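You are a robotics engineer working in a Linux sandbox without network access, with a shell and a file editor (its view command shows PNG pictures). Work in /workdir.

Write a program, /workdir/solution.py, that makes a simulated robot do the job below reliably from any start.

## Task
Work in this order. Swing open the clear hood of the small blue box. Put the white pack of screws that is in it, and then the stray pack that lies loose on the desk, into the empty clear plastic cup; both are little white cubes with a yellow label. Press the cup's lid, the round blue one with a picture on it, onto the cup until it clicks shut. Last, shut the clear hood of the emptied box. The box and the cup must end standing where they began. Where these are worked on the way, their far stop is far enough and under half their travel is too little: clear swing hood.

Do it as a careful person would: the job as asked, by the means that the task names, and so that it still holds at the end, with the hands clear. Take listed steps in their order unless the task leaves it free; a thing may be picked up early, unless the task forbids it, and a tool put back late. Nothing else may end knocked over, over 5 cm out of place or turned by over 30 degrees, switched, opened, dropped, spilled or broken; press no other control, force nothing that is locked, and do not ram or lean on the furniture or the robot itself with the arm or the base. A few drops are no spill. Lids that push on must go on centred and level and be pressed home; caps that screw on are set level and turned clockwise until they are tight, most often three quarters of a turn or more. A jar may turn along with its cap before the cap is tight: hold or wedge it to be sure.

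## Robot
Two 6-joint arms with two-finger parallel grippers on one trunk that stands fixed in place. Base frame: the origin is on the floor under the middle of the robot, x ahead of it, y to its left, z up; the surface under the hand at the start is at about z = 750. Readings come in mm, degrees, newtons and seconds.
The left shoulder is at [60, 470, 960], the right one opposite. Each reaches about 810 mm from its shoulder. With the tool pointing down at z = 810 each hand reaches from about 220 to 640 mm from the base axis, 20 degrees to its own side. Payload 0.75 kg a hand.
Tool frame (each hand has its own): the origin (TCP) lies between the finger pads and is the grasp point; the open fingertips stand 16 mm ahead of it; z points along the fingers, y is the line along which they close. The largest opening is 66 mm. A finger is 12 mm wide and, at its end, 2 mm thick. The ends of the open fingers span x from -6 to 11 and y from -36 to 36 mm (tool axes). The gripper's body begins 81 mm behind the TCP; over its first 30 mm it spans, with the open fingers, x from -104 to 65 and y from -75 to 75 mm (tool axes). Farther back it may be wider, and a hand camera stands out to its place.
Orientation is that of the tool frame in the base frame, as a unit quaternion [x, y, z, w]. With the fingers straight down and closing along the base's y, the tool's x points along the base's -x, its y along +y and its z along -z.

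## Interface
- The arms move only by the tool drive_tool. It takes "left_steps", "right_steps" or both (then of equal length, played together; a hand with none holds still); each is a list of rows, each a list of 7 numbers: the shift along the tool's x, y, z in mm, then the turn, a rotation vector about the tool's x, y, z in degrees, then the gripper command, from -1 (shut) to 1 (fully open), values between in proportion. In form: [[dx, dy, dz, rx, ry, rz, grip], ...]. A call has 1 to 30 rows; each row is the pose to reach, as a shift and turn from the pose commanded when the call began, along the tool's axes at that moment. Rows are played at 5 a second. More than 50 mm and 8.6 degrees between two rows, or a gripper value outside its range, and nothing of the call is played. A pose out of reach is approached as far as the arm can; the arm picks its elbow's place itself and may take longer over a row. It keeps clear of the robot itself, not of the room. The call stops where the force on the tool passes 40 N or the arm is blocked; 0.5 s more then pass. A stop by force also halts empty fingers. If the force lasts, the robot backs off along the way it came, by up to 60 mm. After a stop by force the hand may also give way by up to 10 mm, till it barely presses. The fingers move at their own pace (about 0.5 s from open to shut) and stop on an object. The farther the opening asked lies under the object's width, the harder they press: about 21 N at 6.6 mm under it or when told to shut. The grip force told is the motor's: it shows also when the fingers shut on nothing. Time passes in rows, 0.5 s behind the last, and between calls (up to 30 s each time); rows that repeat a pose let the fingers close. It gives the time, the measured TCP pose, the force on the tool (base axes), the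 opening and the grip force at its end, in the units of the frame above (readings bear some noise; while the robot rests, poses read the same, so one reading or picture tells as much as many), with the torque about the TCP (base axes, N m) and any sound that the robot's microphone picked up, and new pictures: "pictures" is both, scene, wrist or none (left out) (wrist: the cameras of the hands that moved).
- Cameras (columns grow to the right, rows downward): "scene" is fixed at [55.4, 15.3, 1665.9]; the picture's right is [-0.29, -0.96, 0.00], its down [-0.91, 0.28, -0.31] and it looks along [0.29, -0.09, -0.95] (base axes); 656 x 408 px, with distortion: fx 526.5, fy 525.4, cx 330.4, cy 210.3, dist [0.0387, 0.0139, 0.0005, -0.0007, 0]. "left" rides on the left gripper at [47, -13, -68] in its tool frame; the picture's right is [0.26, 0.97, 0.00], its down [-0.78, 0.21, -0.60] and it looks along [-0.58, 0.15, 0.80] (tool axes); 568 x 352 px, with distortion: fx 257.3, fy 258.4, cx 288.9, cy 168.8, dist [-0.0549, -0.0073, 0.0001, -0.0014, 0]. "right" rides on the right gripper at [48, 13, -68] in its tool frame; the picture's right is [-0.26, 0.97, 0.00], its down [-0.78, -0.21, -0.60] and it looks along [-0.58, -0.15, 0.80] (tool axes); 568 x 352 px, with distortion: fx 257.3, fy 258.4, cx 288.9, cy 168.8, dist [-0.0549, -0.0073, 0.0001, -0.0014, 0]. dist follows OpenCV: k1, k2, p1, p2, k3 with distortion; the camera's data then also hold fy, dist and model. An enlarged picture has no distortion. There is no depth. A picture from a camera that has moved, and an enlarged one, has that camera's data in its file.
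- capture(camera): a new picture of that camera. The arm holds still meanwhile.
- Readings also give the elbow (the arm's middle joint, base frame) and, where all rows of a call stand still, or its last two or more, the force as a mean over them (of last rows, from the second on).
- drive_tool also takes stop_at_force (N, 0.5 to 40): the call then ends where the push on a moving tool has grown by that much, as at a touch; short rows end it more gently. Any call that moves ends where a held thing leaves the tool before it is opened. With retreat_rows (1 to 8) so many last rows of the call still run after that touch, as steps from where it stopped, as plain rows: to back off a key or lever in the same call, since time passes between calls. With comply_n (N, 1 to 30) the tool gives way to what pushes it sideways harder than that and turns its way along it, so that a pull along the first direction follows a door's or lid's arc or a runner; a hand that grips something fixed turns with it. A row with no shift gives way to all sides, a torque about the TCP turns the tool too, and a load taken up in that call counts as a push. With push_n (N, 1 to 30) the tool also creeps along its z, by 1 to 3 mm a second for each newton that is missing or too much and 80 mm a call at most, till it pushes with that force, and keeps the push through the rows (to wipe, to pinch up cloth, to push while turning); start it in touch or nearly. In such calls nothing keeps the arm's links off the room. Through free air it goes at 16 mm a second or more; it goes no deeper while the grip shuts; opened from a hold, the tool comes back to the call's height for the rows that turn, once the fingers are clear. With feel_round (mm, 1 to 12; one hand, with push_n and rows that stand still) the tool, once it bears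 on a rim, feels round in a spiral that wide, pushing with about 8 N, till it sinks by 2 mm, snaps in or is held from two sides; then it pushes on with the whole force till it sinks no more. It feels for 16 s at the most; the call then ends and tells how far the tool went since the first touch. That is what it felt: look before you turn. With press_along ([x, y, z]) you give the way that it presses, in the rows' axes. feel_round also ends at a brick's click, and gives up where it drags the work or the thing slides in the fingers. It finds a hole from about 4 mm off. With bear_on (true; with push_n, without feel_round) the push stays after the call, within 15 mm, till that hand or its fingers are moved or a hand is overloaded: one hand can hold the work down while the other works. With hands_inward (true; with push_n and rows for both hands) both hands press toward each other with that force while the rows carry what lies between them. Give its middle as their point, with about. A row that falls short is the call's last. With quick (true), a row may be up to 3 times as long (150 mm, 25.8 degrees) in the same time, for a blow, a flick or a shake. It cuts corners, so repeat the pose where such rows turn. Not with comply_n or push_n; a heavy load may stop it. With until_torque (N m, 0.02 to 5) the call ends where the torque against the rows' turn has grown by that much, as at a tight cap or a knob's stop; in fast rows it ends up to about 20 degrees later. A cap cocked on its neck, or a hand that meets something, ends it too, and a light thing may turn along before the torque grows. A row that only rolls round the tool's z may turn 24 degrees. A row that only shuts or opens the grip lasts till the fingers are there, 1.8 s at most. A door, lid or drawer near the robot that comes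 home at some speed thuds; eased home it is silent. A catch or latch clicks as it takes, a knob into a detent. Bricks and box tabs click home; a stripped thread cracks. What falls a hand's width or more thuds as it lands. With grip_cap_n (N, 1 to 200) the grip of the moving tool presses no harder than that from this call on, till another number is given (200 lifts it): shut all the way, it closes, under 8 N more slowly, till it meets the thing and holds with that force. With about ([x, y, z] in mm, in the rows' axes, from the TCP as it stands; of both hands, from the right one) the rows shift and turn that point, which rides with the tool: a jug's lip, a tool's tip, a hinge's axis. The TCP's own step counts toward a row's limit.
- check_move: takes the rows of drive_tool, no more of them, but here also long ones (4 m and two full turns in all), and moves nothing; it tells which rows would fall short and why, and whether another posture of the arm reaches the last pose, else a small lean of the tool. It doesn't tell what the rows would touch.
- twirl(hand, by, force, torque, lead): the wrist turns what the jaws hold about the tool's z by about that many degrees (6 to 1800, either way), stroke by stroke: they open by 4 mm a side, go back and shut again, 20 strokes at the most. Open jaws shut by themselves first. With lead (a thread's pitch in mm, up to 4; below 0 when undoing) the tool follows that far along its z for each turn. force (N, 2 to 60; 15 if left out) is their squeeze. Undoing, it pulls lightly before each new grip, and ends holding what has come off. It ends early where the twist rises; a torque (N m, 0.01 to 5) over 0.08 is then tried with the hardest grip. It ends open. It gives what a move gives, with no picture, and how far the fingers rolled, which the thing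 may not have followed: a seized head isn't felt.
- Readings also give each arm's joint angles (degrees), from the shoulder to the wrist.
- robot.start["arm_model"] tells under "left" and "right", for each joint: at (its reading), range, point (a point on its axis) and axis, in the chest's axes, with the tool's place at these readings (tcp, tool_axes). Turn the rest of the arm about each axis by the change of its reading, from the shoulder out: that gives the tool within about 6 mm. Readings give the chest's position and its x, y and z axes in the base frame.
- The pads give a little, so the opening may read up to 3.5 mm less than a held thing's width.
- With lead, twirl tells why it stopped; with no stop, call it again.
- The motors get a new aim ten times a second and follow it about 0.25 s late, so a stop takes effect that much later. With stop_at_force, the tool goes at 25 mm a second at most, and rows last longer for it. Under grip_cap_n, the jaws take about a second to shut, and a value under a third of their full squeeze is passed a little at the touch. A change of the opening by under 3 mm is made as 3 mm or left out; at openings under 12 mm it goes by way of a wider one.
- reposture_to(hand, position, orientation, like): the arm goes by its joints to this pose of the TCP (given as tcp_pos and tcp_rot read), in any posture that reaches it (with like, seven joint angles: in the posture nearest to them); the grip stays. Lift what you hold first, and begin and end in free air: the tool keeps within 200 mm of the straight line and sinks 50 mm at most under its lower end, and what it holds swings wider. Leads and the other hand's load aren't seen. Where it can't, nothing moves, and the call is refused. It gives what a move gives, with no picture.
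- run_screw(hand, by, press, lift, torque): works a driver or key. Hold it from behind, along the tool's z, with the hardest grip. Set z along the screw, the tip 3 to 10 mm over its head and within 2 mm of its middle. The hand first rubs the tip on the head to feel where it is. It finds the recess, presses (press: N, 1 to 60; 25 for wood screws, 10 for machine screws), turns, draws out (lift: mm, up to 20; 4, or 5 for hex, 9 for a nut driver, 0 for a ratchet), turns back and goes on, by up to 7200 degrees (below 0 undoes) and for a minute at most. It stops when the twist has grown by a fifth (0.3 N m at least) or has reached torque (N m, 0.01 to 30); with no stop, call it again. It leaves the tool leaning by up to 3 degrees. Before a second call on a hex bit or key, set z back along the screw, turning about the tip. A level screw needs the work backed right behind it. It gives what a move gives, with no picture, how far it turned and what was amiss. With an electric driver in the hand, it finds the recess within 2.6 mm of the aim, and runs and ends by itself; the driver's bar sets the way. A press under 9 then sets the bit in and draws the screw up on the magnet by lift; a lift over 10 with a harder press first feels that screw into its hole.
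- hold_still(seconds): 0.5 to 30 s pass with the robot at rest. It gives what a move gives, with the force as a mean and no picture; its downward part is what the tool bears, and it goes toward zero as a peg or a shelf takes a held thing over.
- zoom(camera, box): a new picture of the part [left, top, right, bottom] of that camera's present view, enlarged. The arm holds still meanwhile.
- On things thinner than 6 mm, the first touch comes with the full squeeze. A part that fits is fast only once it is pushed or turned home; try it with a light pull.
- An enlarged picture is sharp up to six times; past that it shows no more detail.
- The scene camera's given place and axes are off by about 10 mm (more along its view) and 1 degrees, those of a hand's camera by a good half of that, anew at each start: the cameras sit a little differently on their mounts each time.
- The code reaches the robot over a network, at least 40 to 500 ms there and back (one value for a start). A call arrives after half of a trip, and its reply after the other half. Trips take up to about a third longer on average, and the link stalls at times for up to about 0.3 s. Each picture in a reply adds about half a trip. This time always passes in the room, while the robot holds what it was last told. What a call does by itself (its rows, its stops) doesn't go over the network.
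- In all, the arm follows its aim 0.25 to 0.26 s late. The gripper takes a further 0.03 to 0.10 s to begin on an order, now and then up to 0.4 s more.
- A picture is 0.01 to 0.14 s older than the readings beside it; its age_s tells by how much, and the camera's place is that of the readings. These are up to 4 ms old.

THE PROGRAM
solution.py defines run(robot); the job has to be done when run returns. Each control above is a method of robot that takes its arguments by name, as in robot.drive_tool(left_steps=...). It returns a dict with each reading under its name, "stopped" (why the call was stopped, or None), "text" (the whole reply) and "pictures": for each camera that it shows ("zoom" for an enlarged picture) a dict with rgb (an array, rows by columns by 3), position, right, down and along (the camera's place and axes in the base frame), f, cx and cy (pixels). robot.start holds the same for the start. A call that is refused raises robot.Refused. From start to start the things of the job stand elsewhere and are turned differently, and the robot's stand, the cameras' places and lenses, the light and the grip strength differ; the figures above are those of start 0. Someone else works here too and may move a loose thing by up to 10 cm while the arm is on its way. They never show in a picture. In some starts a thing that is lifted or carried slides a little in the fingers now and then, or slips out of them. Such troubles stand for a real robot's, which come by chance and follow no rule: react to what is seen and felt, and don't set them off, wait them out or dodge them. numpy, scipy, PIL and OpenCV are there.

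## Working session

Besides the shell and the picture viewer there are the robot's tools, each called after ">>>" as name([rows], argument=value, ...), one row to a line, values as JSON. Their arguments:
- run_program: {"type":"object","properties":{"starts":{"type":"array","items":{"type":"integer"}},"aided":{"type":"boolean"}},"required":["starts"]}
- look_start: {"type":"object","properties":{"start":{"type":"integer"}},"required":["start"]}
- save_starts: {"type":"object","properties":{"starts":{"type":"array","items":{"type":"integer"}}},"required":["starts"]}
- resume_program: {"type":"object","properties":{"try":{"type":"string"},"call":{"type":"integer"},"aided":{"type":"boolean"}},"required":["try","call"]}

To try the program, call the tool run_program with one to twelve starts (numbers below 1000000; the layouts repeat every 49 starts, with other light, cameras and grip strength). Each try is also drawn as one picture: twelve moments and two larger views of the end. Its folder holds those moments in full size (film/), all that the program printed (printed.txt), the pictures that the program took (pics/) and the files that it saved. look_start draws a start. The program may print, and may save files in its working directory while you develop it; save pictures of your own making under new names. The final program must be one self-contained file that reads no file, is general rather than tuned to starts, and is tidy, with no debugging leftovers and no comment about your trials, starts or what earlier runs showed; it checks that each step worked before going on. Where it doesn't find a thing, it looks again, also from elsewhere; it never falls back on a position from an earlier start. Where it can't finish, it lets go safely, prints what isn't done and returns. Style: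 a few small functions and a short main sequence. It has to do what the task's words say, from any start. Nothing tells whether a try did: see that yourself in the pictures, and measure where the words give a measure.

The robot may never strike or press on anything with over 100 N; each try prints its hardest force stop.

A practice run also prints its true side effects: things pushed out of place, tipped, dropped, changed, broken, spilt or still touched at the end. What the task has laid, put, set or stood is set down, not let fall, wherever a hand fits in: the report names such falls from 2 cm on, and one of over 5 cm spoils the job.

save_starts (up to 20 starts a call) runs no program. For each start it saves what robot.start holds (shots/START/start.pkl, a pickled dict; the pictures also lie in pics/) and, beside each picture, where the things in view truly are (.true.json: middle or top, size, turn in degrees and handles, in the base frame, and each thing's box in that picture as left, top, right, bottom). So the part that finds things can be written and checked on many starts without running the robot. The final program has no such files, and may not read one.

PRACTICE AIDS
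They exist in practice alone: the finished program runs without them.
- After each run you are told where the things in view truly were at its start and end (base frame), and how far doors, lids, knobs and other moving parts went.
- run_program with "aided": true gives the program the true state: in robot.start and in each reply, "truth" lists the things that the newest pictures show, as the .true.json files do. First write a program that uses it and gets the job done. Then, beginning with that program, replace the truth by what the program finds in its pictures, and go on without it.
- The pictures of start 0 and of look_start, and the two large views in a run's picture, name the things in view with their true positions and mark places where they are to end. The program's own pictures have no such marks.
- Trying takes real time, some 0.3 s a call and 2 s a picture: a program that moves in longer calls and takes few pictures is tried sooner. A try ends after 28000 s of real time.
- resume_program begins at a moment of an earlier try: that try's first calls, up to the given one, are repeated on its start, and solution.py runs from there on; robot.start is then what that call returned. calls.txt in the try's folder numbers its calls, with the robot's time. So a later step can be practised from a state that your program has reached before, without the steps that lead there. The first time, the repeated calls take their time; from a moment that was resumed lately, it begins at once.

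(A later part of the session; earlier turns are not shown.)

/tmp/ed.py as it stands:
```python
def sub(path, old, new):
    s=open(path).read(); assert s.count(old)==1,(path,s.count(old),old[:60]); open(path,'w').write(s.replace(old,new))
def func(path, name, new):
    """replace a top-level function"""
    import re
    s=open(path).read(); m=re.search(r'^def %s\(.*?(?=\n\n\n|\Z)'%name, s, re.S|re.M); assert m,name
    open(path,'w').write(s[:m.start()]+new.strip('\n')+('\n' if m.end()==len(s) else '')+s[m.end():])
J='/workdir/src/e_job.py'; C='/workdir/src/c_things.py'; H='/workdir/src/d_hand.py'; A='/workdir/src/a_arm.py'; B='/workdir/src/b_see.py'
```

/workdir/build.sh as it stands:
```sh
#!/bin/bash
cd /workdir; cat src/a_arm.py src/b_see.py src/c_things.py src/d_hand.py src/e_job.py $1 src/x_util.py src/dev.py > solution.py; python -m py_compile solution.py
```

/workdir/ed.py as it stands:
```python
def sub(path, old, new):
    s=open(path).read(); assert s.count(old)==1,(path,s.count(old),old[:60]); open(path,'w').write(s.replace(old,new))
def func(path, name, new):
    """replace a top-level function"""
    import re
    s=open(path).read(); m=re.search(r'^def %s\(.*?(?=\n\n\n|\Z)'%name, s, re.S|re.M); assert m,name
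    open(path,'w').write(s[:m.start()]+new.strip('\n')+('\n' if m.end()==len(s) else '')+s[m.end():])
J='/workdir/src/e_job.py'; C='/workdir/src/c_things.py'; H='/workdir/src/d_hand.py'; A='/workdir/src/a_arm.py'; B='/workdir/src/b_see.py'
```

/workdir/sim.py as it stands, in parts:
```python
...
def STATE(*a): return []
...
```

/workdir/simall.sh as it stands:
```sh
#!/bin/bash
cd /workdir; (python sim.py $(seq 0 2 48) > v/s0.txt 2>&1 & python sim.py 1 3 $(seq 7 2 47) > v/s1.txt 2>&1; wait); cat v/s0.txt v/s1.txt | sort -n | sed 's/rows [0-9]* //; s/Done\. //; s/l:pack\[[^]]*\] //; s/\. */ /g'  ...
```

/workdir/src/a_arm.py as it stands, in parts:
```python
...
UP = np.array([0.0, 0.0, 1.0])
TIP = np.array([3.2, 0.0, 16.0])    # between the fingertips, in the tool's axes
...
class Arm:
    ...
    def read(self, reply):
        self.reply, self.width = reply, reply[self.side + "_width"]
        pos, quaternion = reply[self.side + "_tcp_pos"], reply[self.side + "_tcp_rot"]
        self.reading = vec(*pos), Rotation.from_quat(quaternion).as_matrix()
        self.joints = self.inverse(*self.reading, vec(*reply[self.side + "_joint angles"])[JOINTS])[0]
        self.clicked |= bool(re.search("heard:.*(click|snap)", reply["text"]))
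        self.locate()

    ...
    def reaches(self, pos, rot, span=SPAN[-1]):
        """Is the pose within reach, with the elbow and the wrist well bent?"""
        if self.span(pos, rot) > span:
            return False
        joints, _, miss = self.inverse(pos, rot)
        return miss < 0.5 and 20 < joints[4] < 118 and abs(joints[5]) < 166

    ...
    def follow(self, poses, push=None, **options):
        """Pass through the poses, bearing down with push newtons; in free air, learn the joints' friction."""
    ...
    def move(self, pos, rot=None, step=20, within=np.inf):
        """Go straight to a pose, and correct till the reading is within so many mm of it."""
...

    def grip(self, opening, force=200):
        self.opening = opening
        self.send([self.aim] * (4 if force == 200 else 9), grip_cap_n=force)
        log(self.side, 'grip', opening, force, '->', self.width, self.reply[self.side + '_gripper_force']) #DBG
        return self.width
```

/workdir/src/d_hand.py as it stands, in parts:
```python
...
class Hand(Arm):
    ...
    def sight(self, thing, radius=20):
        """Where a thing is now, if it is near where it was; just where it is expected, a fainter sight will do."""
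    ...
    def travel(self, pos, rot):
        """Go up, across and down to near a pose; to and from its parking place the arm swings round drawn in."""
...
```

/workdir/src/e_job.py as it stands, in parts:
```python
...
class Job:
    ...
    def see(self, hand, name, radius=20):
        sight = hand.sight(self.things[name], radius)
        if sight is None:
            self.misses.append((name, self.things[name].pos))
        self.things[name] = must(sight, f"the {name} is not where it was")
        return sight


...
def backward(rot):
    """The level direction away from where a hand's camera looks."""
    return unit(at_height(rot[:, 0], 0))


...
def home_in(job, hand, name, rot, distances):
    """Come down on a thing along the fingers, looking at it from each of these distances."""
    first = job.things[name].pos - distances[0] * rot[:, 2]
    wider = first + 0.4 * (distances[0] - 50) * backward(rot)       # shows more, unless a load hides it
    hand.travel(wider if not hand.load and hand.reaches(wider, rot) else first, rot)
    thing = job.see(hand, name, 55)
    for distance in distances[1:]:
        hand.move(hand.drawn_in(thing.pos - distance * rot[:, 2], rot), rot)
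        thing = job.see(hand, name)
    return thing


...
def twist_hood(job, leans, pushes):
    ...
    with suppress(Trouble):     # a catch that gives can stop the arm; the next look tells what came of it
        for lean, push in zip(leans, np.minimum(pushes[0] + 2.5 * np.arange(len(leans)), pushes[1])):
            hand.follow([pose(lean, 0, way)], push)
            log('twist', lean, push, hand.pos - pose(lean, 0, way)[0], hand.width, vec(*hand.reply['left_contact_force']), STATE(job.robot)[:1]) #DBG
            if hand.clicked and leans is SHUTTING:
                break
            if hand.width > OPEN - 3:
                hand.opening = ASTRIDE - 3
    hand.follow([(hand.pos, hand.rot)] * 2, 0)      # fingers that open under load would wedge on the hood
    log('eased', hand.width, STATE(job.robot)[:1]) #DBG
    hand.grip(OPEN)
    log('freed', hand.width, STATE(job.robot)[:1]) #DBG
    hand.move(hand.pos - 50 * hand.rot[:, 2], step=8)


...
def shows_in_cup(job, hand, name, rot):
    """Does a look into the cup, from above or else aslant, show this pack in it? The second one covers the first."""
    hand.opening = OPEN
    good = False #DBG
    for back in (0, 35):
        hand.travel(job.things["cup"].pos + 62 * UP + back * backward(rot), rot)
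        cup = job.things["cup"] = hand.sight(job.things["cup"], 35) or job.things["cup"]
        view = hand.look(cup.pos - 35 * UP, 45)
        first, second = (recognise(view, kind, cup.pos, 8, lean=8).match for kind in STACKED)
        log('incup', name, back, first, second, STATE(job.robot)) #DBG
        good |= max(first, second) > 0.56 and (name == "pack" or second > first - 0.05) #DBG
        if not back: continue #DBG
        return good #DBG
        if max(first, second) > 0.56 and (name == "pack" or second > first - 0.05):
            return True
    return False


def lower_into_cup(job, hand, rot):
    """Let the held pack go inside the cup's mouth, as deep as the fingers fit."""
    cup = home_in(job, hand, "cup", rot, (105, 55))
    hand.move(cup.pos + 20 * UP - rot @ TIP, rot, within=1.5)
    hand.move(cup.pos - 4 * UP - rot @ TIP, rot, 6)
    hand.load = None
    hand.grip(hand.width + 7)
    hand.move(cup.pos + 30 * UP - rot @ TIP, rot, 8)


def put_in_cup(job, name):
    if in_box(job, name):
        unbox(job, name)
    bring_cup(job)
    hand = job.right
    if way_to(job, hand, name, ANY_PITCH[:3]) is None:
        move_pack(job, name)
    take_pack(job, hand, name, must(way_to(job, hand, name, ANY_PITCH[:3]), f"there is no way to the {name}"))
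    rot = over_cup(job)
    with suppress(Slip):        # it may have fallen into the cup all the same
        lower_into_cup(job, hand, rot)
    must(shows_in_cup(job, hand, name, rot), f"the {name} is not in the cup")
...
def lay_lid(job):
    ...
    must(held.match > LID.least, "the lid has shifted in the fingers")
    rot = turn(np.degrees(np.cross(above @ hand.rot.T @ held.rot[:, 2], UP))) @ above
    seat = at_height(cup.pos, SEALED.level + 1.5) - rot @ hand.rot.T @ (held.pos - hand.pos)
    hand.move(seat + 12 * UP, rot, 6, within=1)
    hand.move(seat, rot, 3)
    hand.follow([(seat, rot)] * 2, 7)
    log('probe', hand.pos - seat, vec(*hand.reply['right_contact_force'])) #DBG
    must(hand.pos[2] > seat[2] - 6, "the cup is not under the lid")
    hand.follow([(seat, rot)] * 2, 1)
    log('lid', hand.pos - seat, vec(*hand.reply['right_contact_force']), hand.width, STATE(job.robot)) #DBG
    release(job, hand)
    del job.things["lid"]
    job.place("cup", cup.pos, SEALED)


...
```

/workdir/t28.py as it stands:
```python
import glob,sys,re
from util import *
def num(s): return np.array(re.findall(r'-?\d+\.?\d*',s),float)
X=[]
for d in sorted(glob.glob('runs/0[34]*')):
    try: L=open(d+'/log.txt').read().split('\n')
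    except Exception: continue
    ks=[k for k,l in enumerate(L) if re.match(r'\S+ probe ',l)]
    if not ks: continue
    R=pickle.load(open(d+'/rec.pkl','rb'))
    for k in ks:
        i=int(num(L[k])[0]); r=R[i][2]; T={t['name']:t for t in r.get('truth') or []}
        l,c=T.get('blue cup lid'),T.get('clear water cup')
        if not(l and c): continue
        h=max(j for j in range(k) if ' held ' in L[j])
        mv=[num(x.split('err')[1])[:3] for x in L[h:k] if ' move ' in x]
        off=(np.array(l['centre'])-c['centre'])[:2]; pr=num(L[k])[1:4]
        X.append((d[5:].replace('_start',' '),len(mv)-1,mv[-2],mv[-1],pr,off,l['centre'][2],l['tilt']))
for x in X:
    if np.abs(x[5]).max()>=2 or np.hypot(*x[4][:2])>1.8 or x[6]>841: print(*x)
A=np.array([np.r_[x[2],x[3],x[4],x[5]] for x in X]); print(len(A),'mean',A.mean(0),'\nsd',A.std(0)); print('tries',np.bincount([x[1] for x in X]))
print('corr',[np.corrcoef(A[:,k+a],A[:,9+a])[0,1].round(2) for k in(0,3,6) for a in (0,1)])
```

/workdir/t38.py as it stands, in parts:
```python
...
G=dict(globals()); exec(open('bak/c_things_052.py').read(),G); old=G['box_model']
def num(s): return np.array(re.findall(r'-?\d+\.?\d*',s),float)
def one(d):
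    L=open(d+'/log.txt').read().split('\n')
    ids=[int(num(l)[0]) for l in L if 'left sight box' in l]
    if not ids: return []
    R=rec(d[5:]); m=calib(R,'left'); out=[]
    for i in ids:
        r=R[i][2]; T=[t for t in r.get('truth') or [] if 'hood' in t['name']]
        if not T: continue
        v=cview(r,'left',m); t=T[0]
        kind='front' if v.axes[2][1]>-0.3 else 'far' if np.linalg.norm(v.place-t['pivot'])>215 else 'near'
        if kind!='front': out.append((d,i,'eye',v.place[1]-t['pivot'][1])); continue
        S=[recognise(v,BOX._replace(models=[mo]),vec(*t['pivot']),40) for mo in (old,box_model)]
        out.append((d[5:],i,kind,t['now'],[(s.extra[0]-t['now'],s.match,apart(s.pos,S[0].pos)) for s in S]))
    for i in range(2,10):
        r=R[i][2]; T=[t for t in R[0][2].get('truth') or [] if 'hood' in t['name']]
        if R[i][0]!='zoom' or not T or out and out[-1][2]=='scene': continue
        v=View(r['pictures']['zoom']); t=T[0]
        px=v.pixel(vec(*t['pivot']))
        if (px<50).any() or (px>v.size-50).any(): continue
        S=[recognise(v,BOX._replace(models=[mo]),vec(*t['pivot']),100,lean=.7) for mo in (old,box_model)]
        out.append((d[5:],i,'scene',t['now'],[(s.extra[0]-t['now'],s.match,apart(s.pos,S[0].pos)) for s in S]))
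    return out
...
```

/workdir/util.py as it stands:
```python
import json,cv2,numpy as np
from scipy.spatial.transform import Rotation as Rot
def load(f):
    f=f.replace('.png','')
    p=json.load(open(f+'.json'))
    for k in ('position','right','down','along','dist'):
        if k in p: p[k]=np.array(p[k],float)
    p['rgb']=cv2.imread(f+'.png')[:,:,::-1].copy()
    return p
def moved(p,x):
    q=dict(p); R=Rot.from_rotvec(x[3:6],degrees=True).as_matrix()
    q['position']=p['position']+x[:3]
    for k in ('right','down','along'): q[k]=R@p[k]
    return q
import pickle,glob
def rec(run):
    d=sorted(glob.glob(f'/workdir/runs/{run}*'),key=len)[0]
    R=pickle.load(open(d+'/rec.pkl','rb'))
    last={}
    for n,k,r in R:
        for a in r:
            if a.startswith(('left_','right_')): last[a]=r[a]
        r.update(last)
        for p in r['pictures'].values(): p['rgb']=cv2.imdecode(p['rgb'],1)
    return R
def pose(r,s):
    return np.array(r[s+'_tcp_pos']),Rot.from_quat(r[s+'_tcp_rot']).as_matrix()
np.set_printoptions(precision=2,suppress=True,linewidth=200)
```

>>> run_program(starts=[1201], aided=true)

```text
start 1201: the program ran to its end; ended at 27 s after 80 calls; force stops 0; side effects: none; picture: runs/054_start1201/film.png
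truly, at the start (base frame, mm): clear swing hood middle [468.0, 25.0, 803.0], turned to -0.0 degrees (shut 0.0, open 72.0); sealed pack of screws middle [467.0, 25.0, 765.0], turned -90.0 degrees; clear water cup middle [248.0, -156.0, 795.0], turned 6.0 degrees; sealed pack of screws middle [282.0, -344.0, 761.0], turned 160.0 degrees; blue bottle cap middle [538.0, 229.0, 1061.0], turned -50.0 degrees; large water bottle middle [538.0, 229.0, 907.0], turned -50.0 degrees; blue swing-hood box middle [479.0, 25.0, 772.0], turned -90.0 degrees; blue cup lid middle [430.0, -300.0, 863.0], turned -90.0 degrees; white talc bottle middle [430.0, -300.0, 803.0], turned -90.0 degrees; red precision screwdriver middle [609.0, -96.0, 754.0], turned -131.0 degrees; steel wristwatch middle [732.0, 12.0, 899.0], turned -62.0 degrees; small black screwdriver middle [654.0, -7.0, 753.0], turned 58.0 degrees; loudspeaker module middle [534.0, -218.0, 755.0], turned -87.0 degrees; blue pry stick middle [673.0, -35.0, 753.0], turned -120.0 degrees; clear tool bag middle [675.0, -31.0, 755.0]; watch bracelet end middle [760.0, 28.0, 897.0], turned to -0.0 degrees (shut 0.0, open 100.0)
truly, at the end (base frame, mm): clear swing hood middle [468.0, 25.0, 803.0], turned to -0.0 degrees (shut 0.0, open 72.0); sealed pack of screws middle [467.0, 25.0, 765.0], turned -90.0 degrees; clear water cup middle [248.0, -156.0, 795.0], turned 6.0 degrees; sealed pack of screws middle [282.0, -344.0, 761.0], turned 160.0 degrees; blue bottle cap middle [538.0, 229.0, 1061.0], turned -50.0 degrees; large water bottle middle [538.0, 229.0, 907.0], turned -50.0 degrees; blue swing-hood box middle [479.0, 25.0, 772.0], turned -90.0 degrees; blue cup lid middle [430.0, -300.0, 863.0], turned -90.0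 degrees; white talc bottle middle [430.0, -300.0, 803.0], turned -90.0 degrees; red precision screwdriver middle [609.0, -96.0, 754.0], turned -131.0 degrees; steel wristwatch middle [732.0, 12.0, 899.0], turned -62.0 degrees; small black screwdriver middle [654.0, -7.0, 753.0], turned 58.0 degrees; loudspeaker module middle [534.0, -218.0, 755.0], turned -87.0 degrees; blue pry stick middle [673.0, -35.0, 753.0], turned -120.0 degrees; clear tool bag middle [675.0, -31.0, 755.0]; watch bracelet end middle [760.0, 28.0, 897.0], turned to -0.0 degrees (shut 0.0, open 100.0)
truly, parts that move: clear swing hood turns from 0 (shut) to 72 (open) degrees: -0 at the start, -0 to -0 on the way, -0 at the end; watch bracelet end turns from 0 (shut) to 100 (open) degrees: -0 at the start, -0 to -0 on the way, -0 at the end
-280 ['ok', 'ok', 'ok', 'ok', 'ok']
-180 ['ok', 'ok', 'ok', 'ok', 'ok']
-80 ['ok', 'ok', 'ok', 'ok', 'ok']
20 ['ok', 'ok', 'ok', 'ok', 'ok']
120 ['nr220', 'nr220', 'nr220', 'nr220', 'nr220']
every row is in reach
```

```bash
cd /workdir && python - <<'E'
exec(open('/workdir/ed.py').read())
func(J,'lower_into_cup','''
def lower_into_cup(job, hand, rot):
    """Let the held pack go inside the cup's mouth, as deep as the fingers fit.

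    It hides much of the cup, so the hand looks from the side; once more if the cup does not show from above.
    """
    for _ in range(2):
        hand.travel(job.things["cup"].pos + rot @ [0, 70, -110], rot)
        cup = job.see(hand, "cup", 55)
        hand.move(cup.pos + 55 * UP, rot)
        above = hand.sight(cup, 10)
        if above:
            cup = job.things["cup"] = above
            break
    hand.move(cup.pos + 20 * UP - rot @ TIP, rot, within=1.5)
    hand.move(cup.pos - 4 * UP - rot @ TIP, rot, 6)
    log('drop', STATE(job.robot)) #DBG
    hand.load = None
    hand.grip(hand.width + 7)
    hand.move(cup.pos + 30 * UP - rot @ TIP, rot, 8)
''')
sub(J,'''    wider = first + 0.4 * (distances[0] - 50) * backward(rot)       # shows more, unless a load hides it
    hand.travel(wider if not hand.load and hand.reaches(wider, rot) else first, rot)
''','''    wider = first + 0.4 * (distances[0] - 50) * backward(rot)       # shows more of what lies round it
    hand.travel(wider if hand.reaches(wider, rot) else first, rot)
''')
s=open(J).read()
s=s.replace('''    good = False #DBG
''','').replace('''        good |= max(first, second) > 0.56 and (name == "pack" or second > first - 0.05) #DBG
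        if not back: continue #DBG
        return good #DBG
''','')
open(J,'w').write(s)
E
sed -i "s/runs\/0\[34\]\*/runs\/0[345]*/" t28.py; timeout 500 python t28.py 2>&1 | tail -22 | cut -c1-170
```

```text
036 10 3 [ 0.2  0.2 -0.9] [-0.3 -0.1 -0. ] [-1.1 -1.9 -1.6] [-1. -1.] 841.0 1
039 490 4 [ 0.3 -1.1 -1.4] [-0.3  1.2  3.1] [ 2.  -0.   1.9] [0. 2.] 843.0 1
041 494 3 [-0.5 -0.3  0.6] [-0.4 -0.5  0. ] [-2.2  0.5 -2.2] [-1.  0.] 841.0 0
042 492 4 [ 0.4 -1.1 -1.2] [-0.7  1.2  0.1] [-1.5  1.1 -2.5] [ 0. -1.] 841.0 1
042 557 4 [-1.3  0.5 -0.5] [ 1.9 -1.  -0.1] [ 1.2 -1.4 -0.8] [-1.  0.] 841.0 0
042 558 4 [ 0.5 -1.1 -0.6] [ 0.8  0.5 -0.4] [-3.1 -0.2 -4.7] [-2. -1.] 842.0 1
042 572 4 [ 0.4 -2.4 -1.2] [1.2 0.3 2.7] [-1.1  1.3  0.9] [-1. -1.] 842.0 3
042 576 4 [0.5 0.7 0.7] [-1.1 -0.1 -1.6] [-1.7  0.6 -4.1] [0. 0.] 840.0 0
042 585 1 [ 0.6 -0.   0.3] [ 0.7 -0.5 -0.1] [ 0.3 -1.8 -1.6] [-1.  0.] 841.0 0
052 1089 2 [0.8 0.1 0.1] [-1.2 -0.9  0.7] [-1.3 -2.2 -1.3] [-2. -2.] 842.0 3
052 1089 2 [ 0.4 -0.1 -0.4] [ 0.9 -0.3 -1.9] [-0.1 -2.3 -2.5] [-1. -1.] 841.0 1
052 1153 4 [1.5 1.8 1.4] [ 1.  -1.1  0.9] [-1.4  0.6  0.3] [ 0. -1.] 843.0 1
052 1163 4 [-0.3 -0.  -0.7] [ 0.8 -1.3 -0.8] [-0.7 -2.1 -3.4] [-1.  1.] 840.0 1
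053 1202 3 [ 0.4 -0.5 -0.1] [ 0.1 -1.3  0.4] [-0.  -0.9 -0.7] [-1. -2.] 841.0 4
053 1207 3 [-0.8  0.3 -0.4] [ 0.5 -0.6  0.5] [ 0.6 -0.3 -0.6] [ 2. -2.] 843.0 3
053 1208 4 [0.7 1.4 1.1] [1.4 0.9 1.2] [ 0.9 -0.3 -0.2] [1. 2.] 842.0 3
053 1209 4 [ 0.2 -0.1 -0.3] [-0.6 -1.4 -1.1] [-1.2 -1.6 -1.6] [-1. -2.] 841.0 4
053 1210 3 [-0.3  0.5 -0.8] [-2.1  1.   0.9] [ 0.7 -2.4 -1.8] [-2. -1.] 842.0 3
72 mean [ 0.05  0.07 -0.32  0.11  0.06  0.3  -0.43 -0.6  -1.59 -0.26 -0.31] 
sd [0.66 0.8  1.17 0.73 0.76 1.02 0.77 0.85 1.06 0.8  0.83]
tries [ 0 12 13 10 37]
corr [np.float64(-0.19), np.float64(-0.02), np.float64(-0.05), np.float64(-0.08), np.float64(0.3), np.float64(0.05)]
```

```bash
cd /workdir && cat > t39.py <<'E'
import glob,sys,re
from util import *
def num(s): return np.array(re.findall(r'-?\d+\.?\d*',s),float)
for d in sorted(sum((glob.glob('runs/'+p+'*') for p in sys.argv[1:]),[])):
    try: L=open(d+'/log.txt').read().split('\n')
    except Exception: continue
    ks=[k for k,l in enumerate(L) if re.match(r'\S+ probe ',l)]
    if not ks: continue
    R=pickle.load(open(d+'/rec.pkl','rb'))
    def st(i):
        T={t['name']:t for t in R[i][2].get('truth') or []}
        l,c=T.get('blue cup lid'),T.get('clear water cup')
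        return '-' if not(l and c) else '%2d %2d z%d t%d'%(*(np.array(l['centre'])-c['centre'])[:2].astype(int),l['centre'][2],l['tilt'])
    for k in ks:
        i=int(num(L[k])[0]); h=max(j for j in range(k) if ' held ' in L[j])
        cs=[num(x) for x in L[:h] if 'sight cup' in x][-2:]
        mv=[num(x.split('err')[1])[:3] for x in L[h:k] if ' move ' in x]
        print(d[5:].replace('_start',' '),'| air',st(i-2),'rd',mv[-2][:2],'| seat',st(i-1),'| probe',st(i),'| cup tilt',cs[0][4:6],cs[1][4:6],cs[1][3],cs[1][-1],'held',num(L[h])[7:9],num(L[h])[-1])
E
python t39.py 042 053 | cut -c1-190
```

```text
042 492 | air -1 -2 z854 t0 rd [ 0.4 -1.1] | seat  0  0 z843 t0 | probe  0 -1 z841 t1 | cup tilt [-0.5  0.8] [-0.6  0.8] 839.5 0.6 held [-0.2 -0.3] 0.88
042 557 | air -1  1 z853 t1 rd [-1.3  0.5] | seat  0  0 z842 t1 | probe -1  0 z841 t0 | cup tilt [-0.6  0.5] [-0.8  0.5] 838.8 0.65 held [ 0.3 -0.7] 0.88
042 558 | air  0 -2 z854 t1 rd [ 0.5 -1.1] | seat  0  0 z842 t1 | probe -2 -1 z842 t1 | cup tilt [-1. -0.] [-0.9  0. ] 839.6 0.65 held [-0.3 -0.4] 0.85
042 559 | air -1  0 z854 t0 rd [-0.3  0.2] | seat -2 -1 z842 t2 | probe -1  0 z841 t1 | cup tilt [-0.6  0.2] [-0.6  0.2] 839.1 0.67 held [ 0.2 -0.8] 0.89
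042 562 | air -1  1 z854 t1 rd [-0.6  0. ] | seat  1  0 z842 t1 | probe  0  0 z841 t0 | cup tilt [-0.2  0.9] [-0.1  0.9] 840.2 0.65 held [ 0.2 -0.5] 0.87
042 572 | air -1 -2 z852 t1 rd [ 0.4 -2.4] | seat  0 -2 z843 t1 | probe -1 -1 z842 t3 | cup tilt [-0.1  0.8] [-0.1  0.7] 841.4 0.61 held [ 0.  -0.9] 0.87
042 572 | air  0  0 z857 t0 rd [0.8 1.7] | seat  1  0 z841 t0 | probe  1  0 z841 t0 | cup tilt [-0.6  0.8] [-0.5  1. ] 840.5 0.62 held [ 0.7 -1.2] 0.88
042 576 | air -1  1 z856 t1 rd [0.5 0.7] | seat  1  0 z841 t0 | probe  0  0 z840 t0 | cup tilt [0.2 0.1] [0.2 0.7] 839.5 0.68 held [-0.4 -6.5] 0.81
042 579 | air  1 -2 z855 t5 rd [ 0.5 -0.2] | seat  1  0 z843 t5 | probe  0  0 z841 t0 | cup tilt [ 6.5 -3.4] [-1. -0.] 839.8 0.67 held [-0.4 -1.3] 0.87
042 580 | air -1  0 z853 t1 rd [-0.4  0.6] | seat  1  0 z841 t1 | probe  0 -1 z841 t0 | cup tilt [-0.4  0.7] [-0.3  0.8] 841.9 0.66 held [ 0.3 -1.3] 0.87
042 585 | air  0 -1 z855 t0 rd [ 0.6 -0. ] | seat  0  1 z842 t1 | probe -1  0 z841 t0 | cup tilt [-0.5  0.4] [-0.5  0.5] 840.3 0.69 held [-0.1 -1.1] 0.86
053 1200 | air -1  0 z855 t0 rd [0.2 0.8] | seat  0  0 z844 t1 | probe -1 -1 z840 t0 | cup tilt [-1.2  0.6] [-1.1  0.2] 839.8 0.58 held [-0.6 -0.7] 0.86
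053 1201 | air -1  0 z853 t0 rd [0.3 0.7] | seat  0  0 z841 t1 | probe  0  0 z841 t0 | cup tilt [-0.6  0.5] [-0.4  0.7] 841.4 0.68 held [ 0.3 -0.6] 0.87
053 1202 | air -2 -1 z854 t1 rd [ 0.4 -0.5] | seat -2 -3 z842 t2 | probe -1 -2 z841 t4 | cup tilt [0.1 0.7] [0.2 0.6] 839.8 0.63 held [ 0.1 -1.2] 0.87
053 1202 | air  0  0 z855 t1 rd [0.2 0.3] | seat  1  0 z845 t0 | probe -1  0 z841 t0 | cup tilt [-0.2  1. ] [-0.3  0.9] 839.9 0.64 held [ 0.1 -0.9] 0.87
053 1203 | air  0  0 z854 t1 rd [-0.2  0.2] | seat  0  0 z841 t0 | probe -1 -1 z840 t1 | cup tilt [-0.6  0.6] [ 1.1 -1.4] 839.3 0.62 held [ 0.2 -0.7] 0.87
053 1204 | air  0 -1 z855 t1 rd [ 0.7 -0.3] | seat  0 -1 z844 t0 | probe  0  0 z840 t0 | cup tilt [-0.8  0.6] [-0.7  0.5] 839.3 0.58 held [-0.1 -0.2] 0.86
053 1205 | air  0  2 z856 t1 rd [0.6 1.6] | seat  0  0 z843 t0 | probe -1 -1 z841 t1 | cup tilt [-0.1  0.4] [0.  0.7] 839.6 0.66 held [ 2.1 -3. ] 0.85
053 1206 | air  1  0 z851 t1 rd [-0.3 -0.5] | seat  0  0 z841 t1 | probe -1  0 z840 t1 | cup tilt [0.1 0.3] [ 0.3 -0.2] 839.6 0.54 held [-0.6 -1. ] 0.8
053 1207 | air  1 -1 z855 t1 rd [-0.8  0.3] | seat  1 -1 z844 t1 | probe  2 -2 z843 t3 | cup tilt [ 2.7 -0.4] [ 0. -1.] 839.7 0.67 held [ 0.6 -0.7] 0.82
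053 1208 | air  1  2 z855 t0 rd [0.7 1.4] | seat  1  2 z843 t0 | probe  1  2 z842 t3 | cup tilt [ 3.7 -7. ] [ 1.3 -7. ] 836.1 0.73 held [ 0.3 -1.2] 0.84
053 1209 | air -1 -1 z854 t1 rd [ 0.2 -0.1] | seat -1 -2 z842 t2 | probe -1 -2 z841 t4 | cup tilt [-0.1  0.3] [-0.   0.4] 839.6 0.63 held [ 0.3 -1.2] 0.87
053 1210 | air -1  1 z854 t1 rd [-0.3  0.5] | seat -2  0 z844 t1 | probe -2 -1 z842 t3 | cup tilt [-0.3  0.3] [-0.5  0.1] 839.4 0.59 held [-1.1 -0.6] 0.87
053 1211 | air  0  0 z853 t1 rd [ 0.1 -0.2] | seat -1  0 z842 t1 | probe -1 -1 z840 t1 | cup tilt [-0.3  0.8] [2.5 0.2] 839.0 0.62 held [ 0.9 -0.7] 0.79
```

```bash
cd /workdir && python - <<'E'
exec(open('/workdir/ed.py').read())
sub(J,'''    hand.follow([(seat, rot)] * 2, 1)
''','''    hand.ease()
''')
sub(J,'''    hand.follow([(hand.pos, hand.rot)] * 2, 0)      # fingers that open under load would wedge on the hood
''','''    hand.ease()
''')
sub(A,'''    def grip(self, opening, force=200):
''','''    def ease(self):
        """Stop pushing without moving; fingers that open under load wedge on a thing, or flick it away."""
        self.follow([(self.pos, self.rot)] * 2, 0)

    def grip(self, opening, force=200):
''')
E
./build.sh && ./simall.sh >/dev/null 2>&1; grep -c Done v/s0.txt v/s1.txt; grep Trouble v/s0.txt v/s1.txt | head -5; ./build.sh; python -c "print([ (n,n%49) for n in range(1212,1226)])"
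```

```text
v/s0.txt:25
v/s1.txt:23
[(1212, 36), (1213, 37), (1214, 38), (1215, 39), (1216, 40), (1217, 41), (1218, 42), (1219, 43), (1220, 44), (1221, 45), (1222, 46), (1223, 47), (1224, 48), (1225, 0)]
```

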